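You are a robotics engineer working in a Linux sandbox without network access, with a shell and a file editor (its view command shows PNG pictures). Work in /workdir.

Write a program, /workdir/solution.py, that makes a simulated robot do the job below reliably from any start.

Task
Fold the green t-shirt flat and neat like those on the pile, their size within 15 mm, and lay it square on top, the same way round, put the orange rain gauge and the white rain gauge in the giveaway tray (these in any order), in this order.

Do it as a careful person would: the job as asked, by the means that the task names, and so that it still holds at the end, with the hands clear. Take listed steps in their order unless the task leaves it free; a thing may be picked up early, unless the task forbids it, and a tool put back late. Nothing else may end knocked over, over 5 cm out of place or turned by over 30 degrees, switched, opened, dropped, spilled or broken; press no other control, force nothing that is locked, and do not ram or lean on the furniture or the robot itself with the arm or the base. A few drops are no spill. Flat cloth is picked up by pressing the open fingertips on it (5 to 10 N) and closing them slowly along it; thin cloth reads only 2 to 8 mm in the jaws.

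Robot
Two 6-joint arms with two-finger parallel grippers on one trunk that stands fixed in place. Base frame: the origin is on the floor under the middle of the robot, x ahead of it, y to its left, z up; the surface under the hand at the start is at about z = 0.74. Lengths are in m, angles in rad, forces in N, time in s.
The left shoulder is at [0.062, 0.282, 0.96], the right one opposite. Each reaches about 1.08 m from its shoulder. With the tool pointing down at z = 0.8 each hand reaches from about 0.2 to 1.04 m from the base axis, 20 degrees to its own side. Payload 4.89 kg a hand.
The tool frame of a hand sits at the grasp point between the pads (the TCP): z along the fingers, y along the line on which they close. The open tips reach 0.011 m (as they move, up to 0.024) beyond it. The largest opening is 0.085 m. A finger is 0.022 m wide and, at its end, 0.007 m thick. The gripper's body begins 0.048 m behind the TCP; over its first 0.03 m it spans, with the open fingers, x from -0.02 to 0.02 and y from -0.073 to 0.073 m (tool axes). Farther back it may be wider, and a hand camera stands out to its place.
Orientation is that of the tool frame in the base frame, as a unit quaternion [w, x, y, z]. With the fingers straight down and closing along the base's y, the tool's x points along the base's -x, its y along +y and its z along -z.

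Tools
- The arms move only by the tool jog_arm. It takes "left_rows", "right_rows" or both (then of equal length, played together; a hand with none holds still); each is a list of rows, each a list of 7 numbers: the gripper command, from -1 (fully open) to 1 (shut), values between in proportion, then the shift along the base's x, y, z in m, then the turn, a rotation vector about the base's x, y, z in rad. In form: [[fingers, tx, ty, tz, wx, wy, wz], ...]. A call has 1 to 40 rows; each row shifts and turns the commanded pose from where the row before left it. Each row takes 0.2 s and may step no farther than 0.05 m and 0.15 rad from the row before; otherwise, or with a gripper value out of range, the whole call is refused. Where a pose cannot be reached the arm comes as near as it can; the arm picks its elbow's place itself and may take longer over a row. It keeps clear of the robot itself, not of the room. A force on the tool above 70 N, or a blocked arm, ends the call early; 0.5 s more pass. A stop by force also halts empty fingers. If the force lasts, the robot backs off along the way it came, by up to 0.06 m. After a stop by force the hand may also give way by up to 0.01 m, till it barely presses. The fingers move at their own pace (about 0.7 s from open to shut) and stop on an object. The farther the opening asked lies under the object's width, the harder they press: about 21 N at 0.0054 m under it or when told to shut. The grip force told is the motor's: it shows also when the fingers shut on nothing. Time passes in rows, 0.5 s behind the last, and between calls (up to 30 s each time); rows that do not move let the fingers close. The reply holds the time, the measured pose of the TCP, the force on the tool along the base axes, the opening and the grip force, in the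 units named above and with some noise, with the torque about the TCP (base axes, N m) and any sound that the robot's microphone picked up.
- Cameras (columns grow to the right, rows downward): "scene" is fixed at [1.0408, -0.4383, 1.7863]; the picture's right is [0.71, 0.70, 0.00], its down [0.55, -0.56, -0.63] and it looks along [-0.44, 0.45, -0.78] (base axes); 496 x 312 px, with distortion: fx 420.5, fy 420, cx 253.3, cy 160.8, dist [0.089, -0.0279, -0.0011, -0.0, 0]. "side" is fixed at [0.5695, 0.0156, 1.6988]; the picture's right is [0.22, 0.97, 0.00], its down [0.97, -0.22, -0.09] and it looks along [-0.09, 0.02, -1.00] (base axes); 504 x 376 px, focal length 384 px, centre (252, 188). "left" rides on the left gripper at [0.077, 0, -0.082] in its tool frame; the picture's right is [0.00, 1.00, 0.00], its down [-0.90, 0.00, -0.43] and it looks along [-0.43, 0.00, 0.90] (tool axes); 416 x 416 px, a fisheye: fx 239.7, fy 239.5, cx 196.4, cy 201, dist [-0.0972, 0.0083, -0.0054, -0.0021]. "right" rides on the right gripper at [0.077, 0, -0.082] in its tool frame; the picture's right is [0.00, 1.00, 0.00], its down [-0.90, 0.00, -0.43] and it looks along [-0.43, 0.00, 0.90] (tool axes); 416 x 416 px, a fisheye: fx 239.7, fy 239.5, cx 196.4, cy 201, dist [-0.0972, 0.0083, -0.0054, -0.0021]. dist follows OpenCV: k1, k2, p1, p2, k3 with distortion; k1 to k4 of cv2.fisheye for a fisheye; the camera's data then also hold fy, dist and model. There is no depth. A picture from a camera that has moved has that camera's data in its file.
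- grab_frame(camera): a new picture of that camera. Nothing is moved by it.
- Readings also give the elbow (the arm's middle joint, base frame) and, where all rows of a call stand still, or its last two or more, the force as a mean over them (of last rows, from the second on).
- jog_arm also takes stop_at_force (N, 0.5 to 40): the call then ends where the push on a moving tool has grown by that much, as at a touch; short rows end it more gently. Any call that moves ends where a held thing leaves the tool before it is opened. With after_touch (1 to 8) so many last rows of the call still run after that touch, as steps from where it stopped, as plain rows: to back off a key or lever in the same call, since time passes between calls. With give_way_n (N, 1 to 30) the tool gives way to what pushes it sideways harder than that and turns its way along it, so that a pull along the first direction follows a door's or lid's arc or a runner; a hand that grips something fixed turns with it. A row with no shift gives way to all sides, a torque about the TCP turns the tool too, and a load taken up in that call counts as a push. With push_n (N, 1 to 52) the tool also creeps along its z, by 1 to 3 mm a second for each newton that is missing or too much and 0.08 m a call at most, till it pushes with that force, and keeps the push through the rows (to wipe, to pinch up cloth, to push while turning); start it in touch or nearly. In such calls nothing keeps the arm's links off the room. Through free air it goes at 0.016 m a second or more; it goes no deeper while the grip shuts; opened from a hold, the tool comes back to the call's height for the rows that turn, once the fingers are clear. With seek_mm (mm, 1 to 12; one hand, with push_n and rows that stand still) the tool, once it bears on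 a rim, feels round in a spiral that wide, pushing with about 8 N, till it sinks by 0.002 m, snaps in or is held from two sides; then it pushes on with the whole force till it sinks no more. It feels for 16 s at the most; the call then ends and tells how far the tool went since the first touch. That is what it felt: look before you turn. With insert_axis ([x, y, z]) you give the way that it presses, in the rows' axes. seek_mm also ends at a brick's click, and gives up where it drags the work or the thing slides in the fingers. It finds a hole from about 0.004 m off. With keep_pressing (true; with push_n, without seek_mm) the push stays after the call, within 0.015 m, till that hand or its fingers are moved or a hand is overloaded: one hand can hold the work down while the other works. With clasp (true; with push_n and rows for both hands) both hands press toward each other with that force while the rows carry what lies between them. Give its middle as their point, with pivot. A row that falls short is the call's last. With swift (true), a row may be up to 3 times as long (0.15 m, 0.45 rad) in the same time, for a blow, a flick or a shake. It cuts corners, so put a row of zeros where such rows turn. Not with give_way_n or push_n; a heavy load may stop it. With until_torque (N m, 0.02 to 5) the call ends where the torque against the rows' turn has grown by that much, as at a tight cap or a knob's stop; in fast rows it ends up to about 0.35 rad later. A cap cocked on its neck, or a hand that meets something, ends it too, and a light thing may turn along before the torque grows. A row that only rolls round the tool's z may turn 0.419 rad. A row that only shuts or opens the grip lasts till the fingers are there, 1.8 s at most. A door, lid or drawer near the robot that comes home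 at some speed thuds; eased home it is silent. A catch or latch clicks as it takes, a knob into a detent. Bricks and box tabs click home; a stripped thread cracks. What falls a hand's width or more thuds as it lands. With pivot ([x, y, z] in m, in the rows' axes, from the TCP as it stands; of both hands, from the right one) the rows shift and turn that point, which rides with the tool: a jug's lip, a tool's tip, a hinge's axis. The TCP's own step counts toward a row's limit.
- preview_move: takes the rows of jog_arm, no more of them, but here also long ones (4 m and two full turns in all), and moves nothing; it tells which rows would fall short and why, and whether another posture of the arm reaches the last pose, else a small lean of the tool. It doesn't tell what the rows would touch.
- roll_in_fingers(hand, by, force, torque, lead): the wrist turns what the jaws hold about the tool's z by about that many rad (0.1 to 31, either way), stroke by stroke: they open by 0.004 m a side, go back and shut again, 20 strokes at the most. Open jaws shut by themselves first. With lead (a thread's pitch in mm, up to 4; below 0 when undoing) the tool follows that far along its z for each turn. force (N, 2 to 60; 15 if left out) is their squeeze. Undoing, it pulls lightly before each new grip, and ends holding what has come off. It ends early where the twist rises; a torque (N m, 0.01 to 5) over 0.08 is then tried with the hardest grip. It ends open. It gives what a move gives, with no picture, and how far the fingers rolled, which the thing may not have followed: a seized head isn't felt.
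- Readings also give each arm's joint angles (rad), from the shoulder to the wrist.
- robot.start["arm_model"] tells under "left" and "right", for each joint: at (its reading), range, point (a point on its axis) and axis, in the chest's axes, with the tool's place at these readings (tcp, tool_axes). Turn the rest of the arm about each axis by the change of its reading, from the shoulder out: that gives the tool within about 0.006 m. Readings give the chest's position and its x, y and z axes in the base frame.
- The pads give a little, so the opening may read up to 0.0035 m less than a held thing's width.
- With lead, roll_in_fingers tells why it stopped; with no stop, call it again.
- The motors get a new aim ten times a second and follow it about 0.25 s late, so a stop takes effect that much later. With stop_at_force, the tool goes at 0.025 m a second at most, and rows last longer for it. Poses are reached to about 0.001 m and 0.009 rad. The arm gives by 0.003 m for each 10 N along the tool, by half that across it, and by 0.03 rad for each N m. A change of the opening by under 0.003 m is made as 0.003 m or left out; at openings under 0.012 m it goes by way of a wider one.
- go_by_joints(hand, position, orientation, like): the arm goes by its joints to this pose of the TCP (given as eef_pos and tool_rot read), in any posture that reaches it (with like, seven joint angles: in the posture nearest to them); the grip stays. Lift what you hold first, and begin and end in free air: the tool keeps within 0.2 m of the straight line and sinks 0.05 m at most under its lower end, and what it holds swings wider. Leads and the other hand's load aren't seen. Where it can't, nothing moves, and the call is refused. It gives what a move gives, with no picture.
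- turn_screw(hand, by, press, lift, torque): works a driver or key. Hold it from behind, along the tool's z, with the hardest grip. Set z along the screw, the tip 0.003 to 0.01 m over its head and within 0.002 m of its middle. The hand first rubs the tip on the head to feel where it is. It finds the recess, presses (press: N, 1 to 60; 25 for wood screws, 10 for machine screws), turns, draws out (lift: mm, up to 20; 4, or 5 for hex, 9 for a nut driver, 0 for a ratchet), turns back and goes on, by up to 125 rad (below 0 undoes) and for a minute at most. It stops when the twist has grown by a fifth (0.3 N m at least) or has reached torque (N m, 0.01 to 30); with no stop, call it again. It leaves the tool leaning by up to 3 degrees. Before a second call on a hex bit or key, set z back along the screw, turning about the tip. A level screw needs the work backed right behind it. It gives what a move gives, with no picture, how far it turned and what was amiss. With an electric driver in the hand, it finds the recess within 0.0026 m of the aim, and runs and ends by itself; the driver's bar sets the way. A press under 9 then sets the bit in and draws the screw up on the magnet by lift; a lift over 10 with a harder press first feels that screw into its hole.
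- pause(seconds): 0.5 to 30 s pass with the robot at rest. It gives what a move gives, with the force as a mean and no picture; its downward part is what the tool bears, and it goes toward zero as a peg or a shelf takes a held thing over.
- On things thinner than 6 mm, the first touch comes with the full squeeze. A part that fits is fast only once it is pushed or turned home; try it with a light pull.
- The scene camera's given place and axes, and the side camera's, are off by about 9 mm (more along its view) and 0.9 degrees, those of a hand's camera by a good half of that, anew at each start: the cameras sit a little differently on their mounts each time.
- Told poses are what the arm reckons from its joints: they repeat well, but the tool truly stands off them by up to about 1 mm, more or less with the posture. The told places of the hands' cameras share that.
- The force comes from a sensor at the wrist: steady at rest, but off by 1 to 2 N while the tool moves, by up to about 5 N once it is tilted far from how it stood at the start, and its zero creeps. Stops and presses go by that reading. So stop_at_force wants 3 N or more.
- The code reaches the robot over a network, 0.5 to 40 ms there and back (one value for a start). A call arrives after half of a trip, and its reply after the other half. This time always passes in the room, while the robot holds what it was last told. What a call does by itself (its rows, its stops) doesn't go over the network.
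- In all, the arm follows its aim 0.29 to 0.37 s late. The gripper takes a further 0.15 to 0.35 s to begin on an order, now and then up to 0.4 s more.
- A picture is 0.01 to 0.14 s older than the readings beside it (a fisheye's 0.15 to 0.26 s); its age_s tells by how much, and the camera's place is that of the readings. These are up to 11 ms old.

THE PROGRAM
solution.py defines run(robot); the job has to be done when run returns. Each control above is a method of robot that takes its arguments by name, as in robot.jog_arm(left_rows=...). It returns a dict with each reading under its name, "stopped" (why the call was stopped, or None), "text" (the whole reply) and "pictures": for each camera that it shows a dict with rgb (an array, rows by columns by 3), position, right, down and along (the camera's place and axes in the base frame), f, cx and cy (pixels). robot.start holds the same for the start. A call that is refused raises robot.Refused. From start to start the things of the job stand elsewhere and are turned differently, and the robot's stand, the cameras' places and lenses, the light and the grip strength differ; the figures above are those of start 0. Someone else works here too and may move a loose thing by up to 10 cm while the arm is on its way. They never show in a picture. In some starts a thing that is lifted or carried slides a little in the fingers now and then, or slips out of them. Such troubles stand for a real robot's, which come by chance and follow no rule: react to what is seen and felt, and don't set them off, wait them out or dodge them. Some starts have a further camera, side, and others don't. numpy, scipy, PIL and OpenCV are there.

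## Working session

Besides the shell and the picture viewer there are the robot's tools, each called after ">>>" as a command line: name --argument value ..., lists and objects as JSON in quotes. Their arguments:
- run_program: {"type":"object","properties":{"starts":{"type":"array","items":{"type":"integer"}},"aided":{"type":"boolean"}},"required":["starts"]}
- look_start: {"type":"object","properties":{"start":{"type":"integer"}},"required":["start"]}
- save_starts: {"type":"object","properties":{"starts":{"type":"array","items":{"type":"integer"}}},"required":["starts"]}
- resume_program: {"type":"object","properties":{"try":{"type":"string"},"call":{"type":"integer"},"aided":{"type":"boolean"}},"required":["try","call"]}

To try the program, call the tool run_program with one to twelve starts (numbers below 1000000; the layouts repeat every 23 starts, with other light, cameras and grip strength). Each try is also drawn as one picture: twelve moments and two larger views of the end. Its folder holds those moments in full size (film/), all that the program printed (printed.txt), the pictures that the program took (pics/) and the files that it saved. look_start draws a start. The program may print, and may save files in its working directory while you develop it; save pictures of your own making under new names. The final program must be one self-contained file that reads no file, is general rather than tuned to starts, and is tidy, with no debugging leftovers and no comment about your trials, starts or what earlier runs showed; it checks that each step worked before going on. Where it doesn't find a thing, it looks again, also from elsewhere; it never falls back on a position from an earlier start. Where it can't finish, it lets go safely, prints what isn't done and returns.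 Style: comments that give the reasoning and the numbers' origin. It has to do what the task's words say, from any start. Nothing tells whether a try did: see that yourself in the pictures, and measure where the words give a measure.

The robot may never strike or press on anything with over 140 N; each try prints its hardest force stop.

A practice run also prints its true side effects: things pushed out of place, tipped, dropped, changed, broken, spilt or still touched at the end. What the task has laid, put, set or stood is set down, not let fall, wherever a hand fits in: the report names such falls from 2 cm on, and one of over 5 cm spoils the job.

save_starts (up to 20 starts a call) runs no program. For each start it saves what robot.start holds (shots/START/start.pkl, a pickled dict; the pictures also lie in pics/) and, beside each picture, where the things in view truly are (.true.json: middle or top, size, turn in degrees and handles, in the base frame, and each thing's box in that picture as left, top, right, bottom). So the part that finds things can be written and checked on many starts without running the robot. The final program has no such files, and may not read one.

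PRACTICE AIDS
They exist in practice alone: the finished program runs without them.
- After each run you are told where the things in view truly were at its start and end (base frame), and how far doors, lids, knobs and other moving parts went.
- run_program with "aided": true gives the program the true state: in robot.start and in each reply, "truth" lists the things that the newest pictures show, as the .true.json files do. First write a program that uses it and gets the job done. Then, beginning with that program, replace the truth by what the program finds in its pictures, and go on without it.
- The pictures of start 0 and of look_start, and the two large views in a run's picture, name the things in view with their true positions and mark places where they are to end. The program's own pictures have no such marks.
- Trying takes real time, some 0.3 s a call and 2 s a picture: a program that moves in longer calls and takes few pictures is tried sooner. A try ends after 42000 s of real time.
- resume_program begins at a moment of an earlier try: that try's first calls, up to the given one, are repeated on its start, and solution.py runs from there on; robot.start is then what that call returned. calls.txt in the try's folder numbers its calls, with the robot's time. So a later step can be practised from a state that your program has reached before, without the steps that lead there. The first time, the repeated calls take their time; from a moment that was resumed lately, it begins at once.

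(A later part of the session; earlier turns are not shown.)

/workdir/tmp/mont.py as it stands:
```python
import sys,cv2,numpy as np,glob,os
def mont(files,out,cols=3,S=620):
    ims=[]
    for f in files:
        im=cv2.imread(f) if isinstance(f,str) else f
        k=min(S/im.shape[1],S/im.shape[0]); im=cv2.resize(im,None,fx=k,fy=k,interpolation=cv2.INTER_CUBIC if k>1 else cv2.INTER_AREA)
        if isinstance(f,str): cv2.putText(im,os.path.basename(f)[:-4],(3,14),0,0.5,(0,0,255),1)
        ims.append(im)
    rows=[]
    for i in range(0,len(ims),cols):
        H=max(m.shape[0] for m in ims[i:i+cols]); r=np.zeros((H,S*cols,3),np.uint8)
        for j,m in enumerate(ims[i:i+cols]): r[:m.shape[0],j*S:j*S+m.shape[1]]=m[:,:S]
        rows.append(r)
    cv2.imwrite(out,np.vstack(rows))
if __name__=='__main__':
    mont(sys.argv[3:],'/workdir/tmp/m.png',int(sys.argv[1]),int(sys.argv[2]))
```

>>> run_program --starts '[462,464,465,466,467,470,472,475,476,477,478,479]'

```text
start 462: the program ran to its end; ended at 919 s after 437 calls; force stops 0; side effects: none; picture: runs/055_start462/film.png
truly, at the start (base frame, m): green t-shirt middle [0.826, -0.377, 0.766], its own corners (two of the hem, then the upper outer ends) [[0.784, -0.419, 0.746], [0.791, -0.365, 0.742], [0.848, -0.404, 0.741], [0.771, -0.242, 0.747]], the middle of its top edge [0.849, -0.326, 0.742], 20% lying open; orange rain gauge middle [0.942, 0.064, 0.788], turned -45.0 degrees; giveaway tray top [0.768, 0.021, 0.744], turned -89.0 degrees; white rain gauge middle [0.899, -0.088, 0.788], turned -13.0 degrees; giveaway tray middle [0.768, 0.021, 0.76], turned -89.0 degrees
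truly, at the end (base frame, m): green t-shirt middle [0.846, -0.685, 0.812], its own corners (two of the hem, then the upper outer ends) [[1.003, -0.674, 0.797], [0.931, -0.746, 0.809], [0.858, -0.639, 0.803], [0.853, -0.708, 0.81]], the middle of its top edge [0.947, -0.749, 0.819], 30% lying open; orange rain gauge middle [0.77, -0.016, 0.792], turned -127.0 degrees; giveaway tray top [0.769, 0.022, 0.744], turned -89.0 degrees; white rain gauge middle [0.769, 0.06, 0.792], turned 77.0 degrees; folded green t-shirt middle [0.862, -0.693, 0.792], turned -116.0 degrees; folded green t-shirt middle [0.867, -0.69, 0.771], turned -115.0 degrees; folded green t-shirt middle [0.862, -0.692, 0.75], turned -116.0 degrees
Once more: the shirt hung short, so it was not held by a corner
Once more: the load slipped out of the fingers
Once more: the shirt hung short, so it was not held by a corner
Once more: no free sleeve shows beside the hem
The folded shirt measures 0.257 by 0.225 m.
The shirt is on the pile and both gauges are in the tray.

start 464: the program ran to its end; ended at 330 s after 226 calls; force stops 0; side effects: none; picture: runs/055_start464/film.png
truly, at the start (base frame, m): green t-shirt middle [0.611, -0.26, 0.766], its own corners (two of the hem, then the upper outer ends) [[0.565, -0.298, 0.746], [0.576, -0.246, 0.742], [0.63, -0.29, 0.741], [0.567, -0.121, 0.747]], the middle of its top edge [0.638, -0.212, 0.742], 20% lying open; orange rain gauge middle [0.793, 0.041, 0.788], turned -130.0 degrees; giveaway tray top [0.519, 0.157, 0.744], turned -72.0 degrees; white rain gauge middle [0.776, 0.196, 0.788], turned -39.0 degrees; giveaway tray middle [0.519, 0.157, 0.76], turned -72.0 degrees
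truly, at the end (base frame, m): green t-shirt middle [0.689, -0.656, 0.812], its own corners (two of the hem, then the upper outer ends) [[0.834, -0.639, 0.811], [0.768, -0.692, 0.804], [0.729, -0.627, 0.803], [0.691, -0.695, 0.815]], the middle of its top edge [0.81, -0.691, 0.81], 30% lying open; orange rain gauge middle [0.533, 0.123, 0.792], turned 157.0 degrees; giveaway tray top [0.52, 0.157, 0.744], turned -72.0 degrees; white rain gauge middle [0.509, 0.191, 0.792], turned -110.0 degrees; folded green t-shirt middle [0.696, -0.659, 0.792], turned -108.0 degrees; folded green t-shirt middle [0.7, -0.661, 0.771], turned -107.0 degrees; folded green t-shirt middle [0.697, -0.663, 0.75], turned -109.0 degrees; giveaway tray middle [0.52, 0.157, 0.76], turned -72.0 degrees
The folded shirt measures 0.258 by 0.218 m.
The shirt is on the pile and both gauges are in the tray.

start 465: the program ran to its end; ended at 349 s after 231 calls; force stops 0; side effects: none; picture: runs/055_start465/film.png
truly, at the start (base frame, m): green t-shirt middle [0.924, -0.192, 0.766], its own corners (two of the hem, then the upper outer ends) [[0.865, -0.201, 0.746], [0.901, -0.162, 0.742], [0.925, -0.227, 0.741], [0.957, -0.05, 0.747]], the middle of its top edge [0.972, -0.164, 0.742], 20% lying open; orange rain gauge middle [0.752, 0.37, 0.788], turned -165.0 degrees; giveaway tray top [0.766, 0.077, 0.744], turned -77.0 degrees; white rain gauge middle [0.922, 0.323, 0.788], turned -155.0 degrees; giveaway tray middle [0.766, 0.077, 0.76], turned -77.0 degrees
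truly, at the end (base frame, m): green t-shirt middle [0.925, -0.562, 0.812], its own corners (two of the hem, then the upper outer ends) [[1.042, -0.529, 0.806], [1.027, -0.603, 0.804], [0.952, -0.527, 0.803], [0.938, -0.598, 0.813]], the middle of its top edge [1.054, -0.565, 0.817], 30% lying open; orange rain gauge middle [0.777, 0.044, 0.792], turned 119.0 degrees; giveaway tray top [0.769, 0.079, 0.744], turned -77.0 degrees; white rain gauge middle [0.76, 0.115, 0.792], turned 134.0 degrees; folded green t-shirt middle [0.93, -0.561, 0.792], turned -93.0 degrees; folded green t-shirt middle [0.934, -0.558, 0.771], turned -92.0 degrees; folded green t-shirt middle [0.931, -0.564, 0.75], turned -93.0 degrees; giveaway tray middle [0.769, 0.079, 0.76], turned -77.0 degrees
The folded shirt measures 0.256 by 0.219 m.
The shirt is on the pile and both gauges are in the tray.

start 466: the program ran to its end; ended at 321 s after 213 calls; force stops 0; side effects: none; picture: runs/055_start466/film.png
truly, at the start (base frame, m): green t-shirt middle [0.551, -0.252, 0.766], its own corners (two of the hem, then the upper outer ends) [[0.492, -0.261, 0.746], [0.528, -0.222, 0.742], [0.552, -0.287, 0.741], [0.584, -0.11, 0.747]], the middle of its top edge [0.599, -0.224, 0.742], 20% lying open; orange rain gauge middle [0.674, -0.049, 0.788], turned 91.0 degrees; giveaway tray top [0.452, 0.109, 0.744], turned -96.0 degrees; white rain gauge middle [0.619, 0.255, 0.788], turned 57.0 degrees; giveaway tray middle [0.452, 0.109, 0.76], turned -96.0 degrees; sticker box middle [0.895, 0.1, 0.765], turned -97.0 degrees; brochure box middle [0.895, 0.32, 0.785], turned -86.0 degrees; folded green t-shirt middle [0.483, -0.556, 0.792], turned -97.0 degrees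; folded green t-shirt middle [0.487, -0.556, 0.771], turned -96.0 degrees
truly, at the end (base frame, m): green t-shirt middle [0.481, -0.553, 0.812], its own corners (two of the hem, then the upper outer ends) [[0.608, -0.521, 0.804], [0.574, -0.58, 0.804], [0.509, -0.517, 0.803], [0.489, -0.585, 0.816]], the middle of its top edge [0.606, -0.562, 0.808], 29% lying open; orange rain gauge middle [0.449, 0.073, 0.792], turned 174.0 degrees; giveaway tray top [0.452, 0.109, 0.744], turned -96.0 degrees; white rain gauge middle [0.457, 0.147, 0.792], turned 141.0 degrees; folded green t-shirt middle [0.485, -0.556, 0.792], turned -96.0 degrees; folded green t-shirt middle [0.49, -0.555, 0.771], turned -95.0 degrees; folded green t-shirt middle [0.486, -0.561, 0.75], turned -97.0 degrees; giveaway tray middle [0.452, 0.109, 0.76], turned -96.0 degrees
The folded shirt measures 0.253 by 0.220 m.
The shirt is on the pile and both gauges are in the tray.

start 467: the program ran to its end; ended at 385 s after 266 calls; force stops 0; side effects: none; picture: runs/055_start467/film.png
truly, at the start (base frame, m): green t-shirt middle [0.602, -0.242, 0.766], its own corners (two of the hem, then the upper outer ends) [[0.559, -0.283, 0.746], [0.567, -0.23, 0.742], [0.623, -0.27, 0.741], [0.55, -0.106, 0.747]], the middle of its top edge [0.626, -0.192, 0.742], 20% lying open; orange rain gauge middle [0.621, 0.075, 0.788], turned 48.0 degrees; giveaway tray top [0.47, 0.036, 0.744], turned -98.0 degrees; white rain gauge middle [0.797, 0.162, 0.788], turned 124.0 degrees; folded green t-shirt middle [0.596, -0.582, 0.792], turned -110.0 degrees; folded green t-shirt middle [0.602, -0.582, 0.771], turned -109.0 degrees
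truly, at the end (base frame, m): green t-shirt middle [0.567, -0.064, 0.75], its own corners (two of the hem, then the upper outer ends) [[0.764, -0.091, 0.752], [0.463, -0.243, 0.742], [0.404, -0.124, 0.741], [0.716, 0.035, 0.741]], the middle of its top edge [0.617, -0.162, 0.747], 45% lying open; orange rain gauge middle [0.614, 0.452, 0.788], turned 47.0 degrees; giveaway tray top [0.47, 0.037, 0.744], turned -98.0 degrees; white rain gauge middle [0.538, 0.453, 0.788], turned 120.0 degrees; folded green t-shirt middle [0.583, -0.577, 0.792], turned -110.0 degrees; folded green t-shirt middle [0.588, -0.578, 0.771], turned -109.0 degrees; folded green t-shirt middle [0.585, -0.582, 0.75], turned -110.0 degrees
Once more: an arm fell short
Once more: the fingers found no cloth
Once more: an arm fell short
Once more: the fingers found no cloth
Once more: an arm fell short
Once more: the fingers found no cloth
Not done: the shirt is not folded on the pile; the shirt is not on the pile, so the gauges were not put in the tray

start 470: the program ran to its end; ended at 313 s after 199 calls; force stops 0; side effects: none; picture: runs/055_start470/film.png
truly, at the start (base frame, m): green t-shirt middle [0.453, 0.086, 0.766], its own corners (two of the hem, then the upper outer ends) [[0.405, 0.051, 0.746], [0.419, 0.102, 0.742], [0.47, 0.056, 0.741], [0.416, 0.228, 0.747]], the middle of its top edge [0.482, 0.133, 0.742], 20% lying open; orange rain gauge middle [0.525, 0.214, 0.788], turned -180.0 degrees; giveaway tray top [0.353, 0.317, 0.744], turned -111.0 degrees; white rain gauge middle [0.644, 0.336, 0.788], turned -29.0 degrees; giveaway tray middle [0.353, 0.317, 0.76], turned -111.0 degrees; folded green t-shirt middle [0.469, -0.315, 0.792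], turned -69.0 degrees; folded green t-shirt middle [0.472, -0.309, 0.771], turned -68.0 degrees; brochure box middle [0.845, 0.57, 0.785], turned -86.0 degrees
truly, at the end (base frame, m): green t-shirt middle [0.469, -0.314, 0.812], its own corners (two of the hem, then the upper outer ends) [[0.562, -0.224, 0.813], [0.574, -0.291, 0.804], [0.473, -0.258, 0.803], [0.505, -0.346, 0.812]], the middle of its top edge [0.584, -0.261, 0.811], 29% lying open; orange rain gauge middle [0.341, 0.284, 0.792], turned -111.0 degrees; giveaway tray top [0.354, 0.316, 0.744], turned -111.0 degrees; white rain gauge middle [0.367, 0.353, 0.792], turned 39.0 degrees; folded green t-shirt middle [0.473, -0.312, 0.792], turned -67.0 degrees; folded green t-shirt middle [0.476, -0.306, 0.771], turned -66.0 degrees; folded green t-shirt middle [0.474, -0.312, 0.75], turned -69.0 degrees; brochure box middle [0.845, 0.57, 0.785], turned -86.0 degrees
The folded shirt measures 0.256 by 0.214 m.
The shirt is on the pile and both gauges are in the tray.

start 472: the program ran to its end; ended at 346 s after 225 calls; force stops 0; side effects: none; picture: runs/055_start472/film.png
truly, at the start (base frame, m): green t-shirt middle [0.75, -0.275, 0.766], its own corners (two of the hem, then the upper outer ends) [[0.702, -0.309, 0.746], [0.717, -0.258, 0.742], [0.767, -0.305, 0.741], [0.717, -0.133, 0.747]], the middle of its top edge [0.781, -0.229, 0.742], 20% lying open; orange rain gauge middle [0.811, 0.266, 0.788], turned 112.0 degrees; giveaway tray top [0.607, 0.152, 0.744], turned -80.0 degrees; white rain gauge middle [0.776, -0.007, 0.788], turned 111.0 degrees; giveaway tray middle [0.607, 0.152, 0.76], turned -80.0 degrees
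truly, at the end (base frame, m): green t-shirt middle [0.614, -0.776, 0.811], its own corners (two of the hem, then the upper outer ends) [[0.742, -0.724, 0.803], [0.723, -0.783, 0.804], [0.63, -0.727, 0.803], [0.632, -0.815, 0.812]], the middle of its top edge [0.732, -0.777, 0.812], 29% lying open; orange rain gauge middle [0.615, 0.115, 0.792], turned 32.0 degrees; giveaway tray top [0.607, 0.152, 0.744], turned -79.0 degrees; white rain gauge middle [0.601, 0.188, 0.792], turned 32.0 degrees; giveaway tray middle [0.607, 0.152, 0.76], turned -79.0 degrees; folded green t-shirt middle [0.627, -0.776, 0.792], turned -90.0 degrees; folded green t-shirt middle [0.634, -0.771, 0.771], turned -89.0 degrees; folded green t-shirt middle [0.63, -0.778, 0.75], turned -90.0 degrees
The folded shirt measures 0.249 by 0.218 m.
The shirt is on the pile and both gauges are in the tray.

start 475: the program ran to its end; ended at 311 s after 215 calls; force stops 0; side effects: none; picture: runs/055_start475/film.png
truly, at the start (base frame, m): green t-shirt middle [0.662, -0.185, 0.766], its own corners (two of the hem, then the upper outer ends) [[0.61, -0.216, 0.746], [0.63, -0.166, 0.742], [0.676, -0.217, 0.741], [0.64, -0.041, 0.747]], the middle of its top edge [0.696, -0.142, 0.742], 20% lying open; orange rain gauge middle [0.699, 0.237, 0.788], turned -10.0 degrees; giveaway tray top [0.68, 0.097, 0.744], turned 94.0 degrees; white rain gauge middle [0.602, 0.364, 0.788], turned 123.0 degrees; giveaway tray middle [0.68, 0.097, 0.76], turned 94.0 degrees; folded green t-shirt middle [0.676, -0.47, 0.792], turned -62.0 degrees; folded green t-shirt middle [0.678, -0.464, 0.771], turned -61.0 degrees
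truly, at the end (base frame, m): green t-shirt middle [0.67, -0.474, 0.811], its own corners (two of the hem, then the upper outer ends) [[0.764, -0.356, 0.803], [0.771, -0.445, 0.804], [0.665, -0.435, 0.803], [0.702, -0.505, 0.814]], the middle of its top edge [0.771, -0.408, 0.809], 30% lying open; orange rain gauge middle [0.686, 0.062, 0.792], turned -90.0 degrees; giveaway tray top [0.681, 0.098, 0.744], turned 95.0 degrees; white rain gauge middle [0.679, 0.136, 0.792], turned 36.0 degrees; folded green t-shirt middle [0.679, -0.467, 0.792], turned -61.0 degrees; folded green t-shirt middle [0.68, -0.462, 0.771], turned -60.0 degrees; folded green t-shirt middle [0.679, -0.468, 0.75], turned -62.0 degrees
The folded shirt measures 0.257 by 0.222 m.
The shirt is on the pile and both gauges are in the tray.

start 476: the program ran to its end; ended at 300 s after 199 calls; force stops 0; side effects: none; picture: runs/055_start476/film.png
truly, at the start (base frame, m): green t-shirt middle [0.561, -0.119, 0.766], its own corners (two of the hem, then the upper outer ends) [[0.502, -0.129, 0.746], [0.538, -0.089, 0.742], [0.563, -0.154, 0.741], [0.591, 0.024, 0.747]], the middle of its top edge [0.608, -0.09, 0.742], 20% lying open; orange rain gauge middle [0.534, 0.191, 0.788], turned 91.0 degrees; giveaway tray top [0.342, 0.243, 0.744], turned -90.0 degrees; white rain gauge middle [0.699, 0.253, 0.788], turned 66.0 degrees; brochure box middle [0.895, 0.42, 0.785], turned -86.0 degrees; folded green t-shirt middle [0.54, -0.501, 0.792], turned -112.0 degrees
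truly, at the end (base frame, m): green t-shirt middle [0.53, -0.498, 0.812], its own corners (two of the hem, then the upper outer ends) [[0.673, -0.498, 0.804], [0.623, -0.545, 0.804], [0.57, -0.468, 0.803], [0.516, -0.525, 0.813]], the middle of its top edge [0.648, -0.534, 0.809], 29% lying open; orange rain gauge middle [0.342, 0.206, 0.792], turned -180.0 degrees; giveaway tray top [0.342, 0.244, 0.744], turned -90.0 degrees; white rain gauge middle [0.342, 0.28, 0.792], turned 158.0 degrees; folded green t-shirt middle [0.541, -0.502, 0.792], turned -111.0 degrees; folded green t-shirt middle [0.547, -0.501, 0.771], turned -110.0 degrees; folded green t-shirt middle [0.541, -0.502, 0.75], turned -112.0 degrees; giveaway tray middle [0.342, 0.244, 0.76], turned -90.0 degrees
The folded shirt measures 0.255 by 0.219 m.
The shirt is on the pile and both gauges are in the tray.

start 477: the program ran to its end; ended at 408 s after 253 calls; force stops 0; side effects: none; picture: runs/055_start477/film.png
truly, at the start (base frame, m): green t-shirt middle [0.518, -0.363, 0.766], its own corners (two of the hem, then the upper outer ends) [[0.468, -0.396, 0.746], [0.485, -0.345, 0.742], [0.534, -0.394, 0.741], [0.49, -0.22, 0.747]], the middle of its top edge [0.55, -0.318, 0.742], 20% lying open; orange rain gauge middle [0.696, 0.056, 0.788], turned 91.0 degrees; giveaway tray top [0.415, 0.051, 0.744], turned 144.0 degrees; white rain gauge middle [0.68, 0.145, 0.788], turned -158.0 degrees; giveaway tray middle [0.415, 0.051, 0.76], turned 144.0 degrees; brochure box middle [0.895, 0.22, 0.785], turned -86.0 degrees
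truly, at the end (base frame, m): green t-shirt middle [0.563, -0.768, 0.812], its own corners (two of the hem, then the upper outer ends) [[0.698, -0.743, 0.802], [0.662, -0.821, 0.803], [0.578, -0.732, 0.803], [0.573, -0.808, 0.812]], the middle of its top edge [0.674, -0.793, 0.813], 30% lying open; orange rain gauge middle [0.446, 0.031, 0.792], turned 55.0 degrees; giveaway tray top [0.415, 0.052, 0.744], turned 144.0 degrees; white rain gauge middle [0.386, 0.074, 0.792], turned -176.0 degrees; folded green t-shirt middle [0.573, -0.769, 0.792], turned -101.0 degrees; folded green t-shirt middle [0.578, -0.773, 0.771], turned -100.0 degrees; folded green t-shirt middle [0.575, -0.779, 0.75], turned -101.0 degrees
The folded shirt measures 0.257 by 0.221 m.
The shirt is on the pile and both gauges are in the tray.

start 478: the program ran to its end; ended at 325 s after 211 calls; force stops 0; side effects: none; picture: runs/055_start478/film.png
truly, at the start (base frame, m): green t-shirt middle [0.531, -0.153, 0.766], its own corners (two of the hem, then the upper outer ends) [[0.479, -0.183, 0.746], [0.499, -0.133, 0.742], [0.544, -0.186, 0.741], [0.512, -0.009, 0.747]], the middle of its top edge [0.566, -0.111, 0.742], 20% lying open; orange rain gauge middle [0.603, 0.299, 0.788], turned -170.0 degrees; giveaway tray top [0.399, 0.202, 0.744], turned -102.0 degrees; white rain gauge middle [0.63, 0.109, 0.788], turned 149.0 degrees; brochure box middle [0.895, 0.42, 0.785], turned -86.0 degrees; giveaway tray middle [0.399, 0.202, 0.76], turned -102.0 degrees; sticker box middle [0.895, 0.2, 0.765], turned -97.0 degrees
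truly, at the end (base frame, m): green t-shirt middle [0.442, -0.551, 0.812], its own corners (two of the hem, then the upper outer ends) [[0.552, -0.488, 0.804], [0.544, -0.552, 0.804], [0.454, -0.501, 0.803], [0.47, -0.59, 0.812]], the middle of its top edge [0.566, -0.525, 0.808], 29% lying open; orange rain gauge middle [0.392, 0.169, 0.792], turned -95.0 degrees; giveaway tray top [0.399, 0.202, 0.744], turned -103.0 degrees; white rain gauge middle [0.407, 0.241, 0.792], turned -132.0 degrees; folded green t-shirt middle [0.449, -0.552, 0.792], turned -81.0 degrees; folded green t-shirt middle [0.456, -0.541, 0.771], turned -80.0 degrees; folded green t-shirt middle [0.453, -0.546, 0.75], turned -82.0 degrees; giveaway tray middle [0.399, 0.202, 0.76], turned -103.0 degrees
The folded shirt measures 0.257 by 0.220 m.
The shirt is on the pile and both gauges are in the tray.

start 479: the program ran to its end; ended at 357 s after 241 calls; force stops 0; side effects: none; picture: runs/055_start479/film.png
truly, at the start (base frame, m): green t-shirt middle [0.951, -0.34, 0.766], its own corners (two of the hem, then the upper outer ends) [[0.909, -0.382, 0.746], [0.916, -0.329, 0.742], [0.973, -0.367, 0.741], [0.894, -0.205, 0.747]], the middle of its top edge [0.974, -0.289, 0.742], 20% lying open; orange rain gauge middle [0.792, 0.138, 0.788], turned -138.0 degrees; giveaway tray top [0.813, -0.059, 0.744], turned 168.0 degrees; white rain gauge middle [0.901, 0.107, 0.788], turned -134.0 degrees
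truly, at the end (base frame, m): green t-shirt middle [0.908, -0.697, 0.811], its own corners (two of the hem, then the upper outer ends) [[1.015, -0.578, 0.803], [1.012, -0.674, 0.804], [0.897, -0.648, 0.803], [0.933, -0.73, 0.811]], the middle of its top edge [1.02, -0.663, 0.81], 30% lying open; orange rain gauge middle [0.778, -0.05, 0.792], turned -150.0 degrees; giveaway tray top [0.815, -0.059, 0.744], turned 168.0 degrees; white rain gauge middle [0.85, -0.065, 0.792], turned -145.0 degrees; folded green t-shirt middle [0.924, -0.687, 0.792], turned -71.0 degrees; folded green t-shirt middle [0.929, -0.681, 0.771], turned -70.0 degrees; folded green t-shirt middle [0.928, -0.686, 0.75], turned -71.0 degrees
The folded shirt measures 0.257 by 0.220 m.
The shirt is on the pile and both gauges are in the tray.
```

```bash
cd /workdir; python tmp/ev.py 055 462:0.862:-0.693:-116 464:0.696:-0.659:-108 465:0.93:-0.561:-93 466:0.485:-0.556:-96 470:0.473:-0.312:-67 472:0.627:-0.776:-90 475:0.679:-0.467:-61 476:0.541:-0.502:-111 477:0.573:-0.769:-101 478:0.449:-0.552:-81 479:0.924:-0.687:-71; python - <<'E'
import cv2,numpy as np
m=cv2.imread('/workdir/tmp/m.png'); T=[m[r*780:r*780+480,c*480:c*480+480] for r in range(4) for c in range(3)]
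cv2.imwrite('/workdir/tmp/m.png',cv2.resize(np.vstack([np.hstack(T[i:i+4]) for i in (0,4,8)]),None,fx=0.75,fy=0.75,interpolation=cv2.INTER_AREA))
E
sed -n '120,200p' runs/055_start467/calls.txt | awk '{printf "%s:%s%s ",$1,$2,substr($4,1,1)}'; echo; ls runs/055_start467/pics | grep png | tail -50 | tr '\n' ' '
```

```text
462 fit 0.24 pile moved 0.002 0.8deg | x -0.131 0.128 y -0.111 0.112 size 0.259 x 0.223 | box 0.255 x 0.225 turn -1.6 fill 0.93 letters -2.2deg
464 fit 0.23 pile moved 0.006 0.6deg | x -0.128 0.131 y -0.108 0.111 size 0.259 x 0.219 | box 0.256 x 0.218 turn -1.5 fill 0.94 letters 1.5deg
465 fit 0.36 pile moved 0.003 0.1deg | x -0.126 0.132 y -0.111 0.108 size 0.258 x 0.219 | box 0.258 x 0.219 turn 0.0 fill 0.93 letters 0.1deg
466 fit 0.24 pile moved 0.003 0.6deg | x -0.119 0.133 y -0.107 0.112 size 0.252 x 0.219 | box 0.251 x 0.219 turn -0.9 fill 0.93 letters 0.1deg
470 fit 0.22 pile moved 0.006 2.2deg | x -0.122 0.133 y -0.107 0.106 size 0.255 x 0.213 | box 0.254 x 0.213 turn 0.3 fill 0.94 letters 0.6deg
472 fit 0.27 pile moved 0.003 0.4deg | x -0.128 0.121 y -0.109 0.108 size 0.249 x 0.217 | box 0.246 x 0.218 turn -1.2 fill 0.96 letters -0.3deg
475 fit 0.21 pile moved 0.004 0.7deg | x -0.129 0.127 y -0.112 0.109 size 0.256 x 0.221 | box 0.254 x 0.222 turn -0.7 fill 0.93 letters 0.1deg
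476 fit 0.16 pile moved 0.001 0.7deg | x -0.127 0.126 y -0.110 0.108 size 0.253 x 0.218 | box 0.250 x 0.219 turn -1.4 fill 0.94 letters 1.5deg
477 fit 0.20 pile moved 0.003 -0.1deg | x -0.129 0.127 y -0.113 0.107 size 0.256 x 0.220 | box 0.256 x 0.220 turn 0.0 fill 0.94 letters -0.8deg
478 fit 0.27 pile moved 0.012 0.9deg | x -0.121 0.132 y -0.107 0.112 size 0.253 x 0.219 | box 0.253 x 0.219 turn 0.0 fill 0.93 letters 0.6deg
479 fit 0.35 pile moved 0.003 0.1deg | x -0.132 0.127 y -0.113 0.108 size 0.259 x 0.221 | box 0.250 x 0.221 turn -3.0 fill 0.93 letters -2.6deg
120:176.5g 121:177.9j 122:178.0g 123:180.0j 124:181.9j 125:183.5j 126:185.4j 127:185.4g 128:187.6j 129:189.3j 130:190.9j 131:192.8j 132:192.8g 133:195.1j 134:196.7j 135:197.9j 136:198.9j 137:201.0j 138:201.8j 139:202.7j 140:204.1j 141:204.1g 142:208.3j 143:210.5j 144:213.4j 145:214.3j 146:216.1j 147:217.3j 148:218.4j 149:219.4j 150:221.6j 151:222.5j 152:223.3j 153:224.8j 154:224.8g 155:227.2j 156:229.5j 157:231.1j 158:233.2j 159:233.2g 160:235.4j 161:235.4g 162:237.8j 163:237.9g 164:239.4j 165:239.4g 166:241.7j 167:243.5j 168:245.1j 169:247.0j 170:247.0g 171:249.3j 172:251.5j 173:253.2j 174:254.8j 175:254.8g 176:257.1j 177:258.5j 178:259.7j 179:260.7j 180:262.9j 181:263.7j 182:264.5j 183:266.0j 184:266.0g 185:270.1j 186:272.4j 187:275.4j 188:277.7j 189:279.1j 190:280.2j 191:281.4j 192:283.6j 193:284.4j 194:285.3j 195:286.7j 196:286.7g 197:289.2j 198:291.0j 199:292.7j 200:294.7j 
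051_left.png 053_left.png 056_left.png 058_left.png 060_left.png 063_left.png 065_left.png 067_left.png 069_left.png 080_left.png 082_left.png 084_left.png 087_left.png 097_left.png 099_left.png 109_left.png 112_right.png 116_left.png 125_right.png 134_right.png 142_right.png 144_right.png 146_right.png 152_right.png 158_right.png 168_right.png 182_right.png 188_right.png 190_right.png 192_right.png 194_right.png 200_right.png 206_right.png 215_right.png 229_right.png 234_right.png 240_right.png 242_right.png 244_right.png 246_right.png 252_right.png 257_right.png 267_right.png 280_right.png 285_right.png 287_right.png 290_left.png 292_left.png 294_left.png 303_left.png 
```

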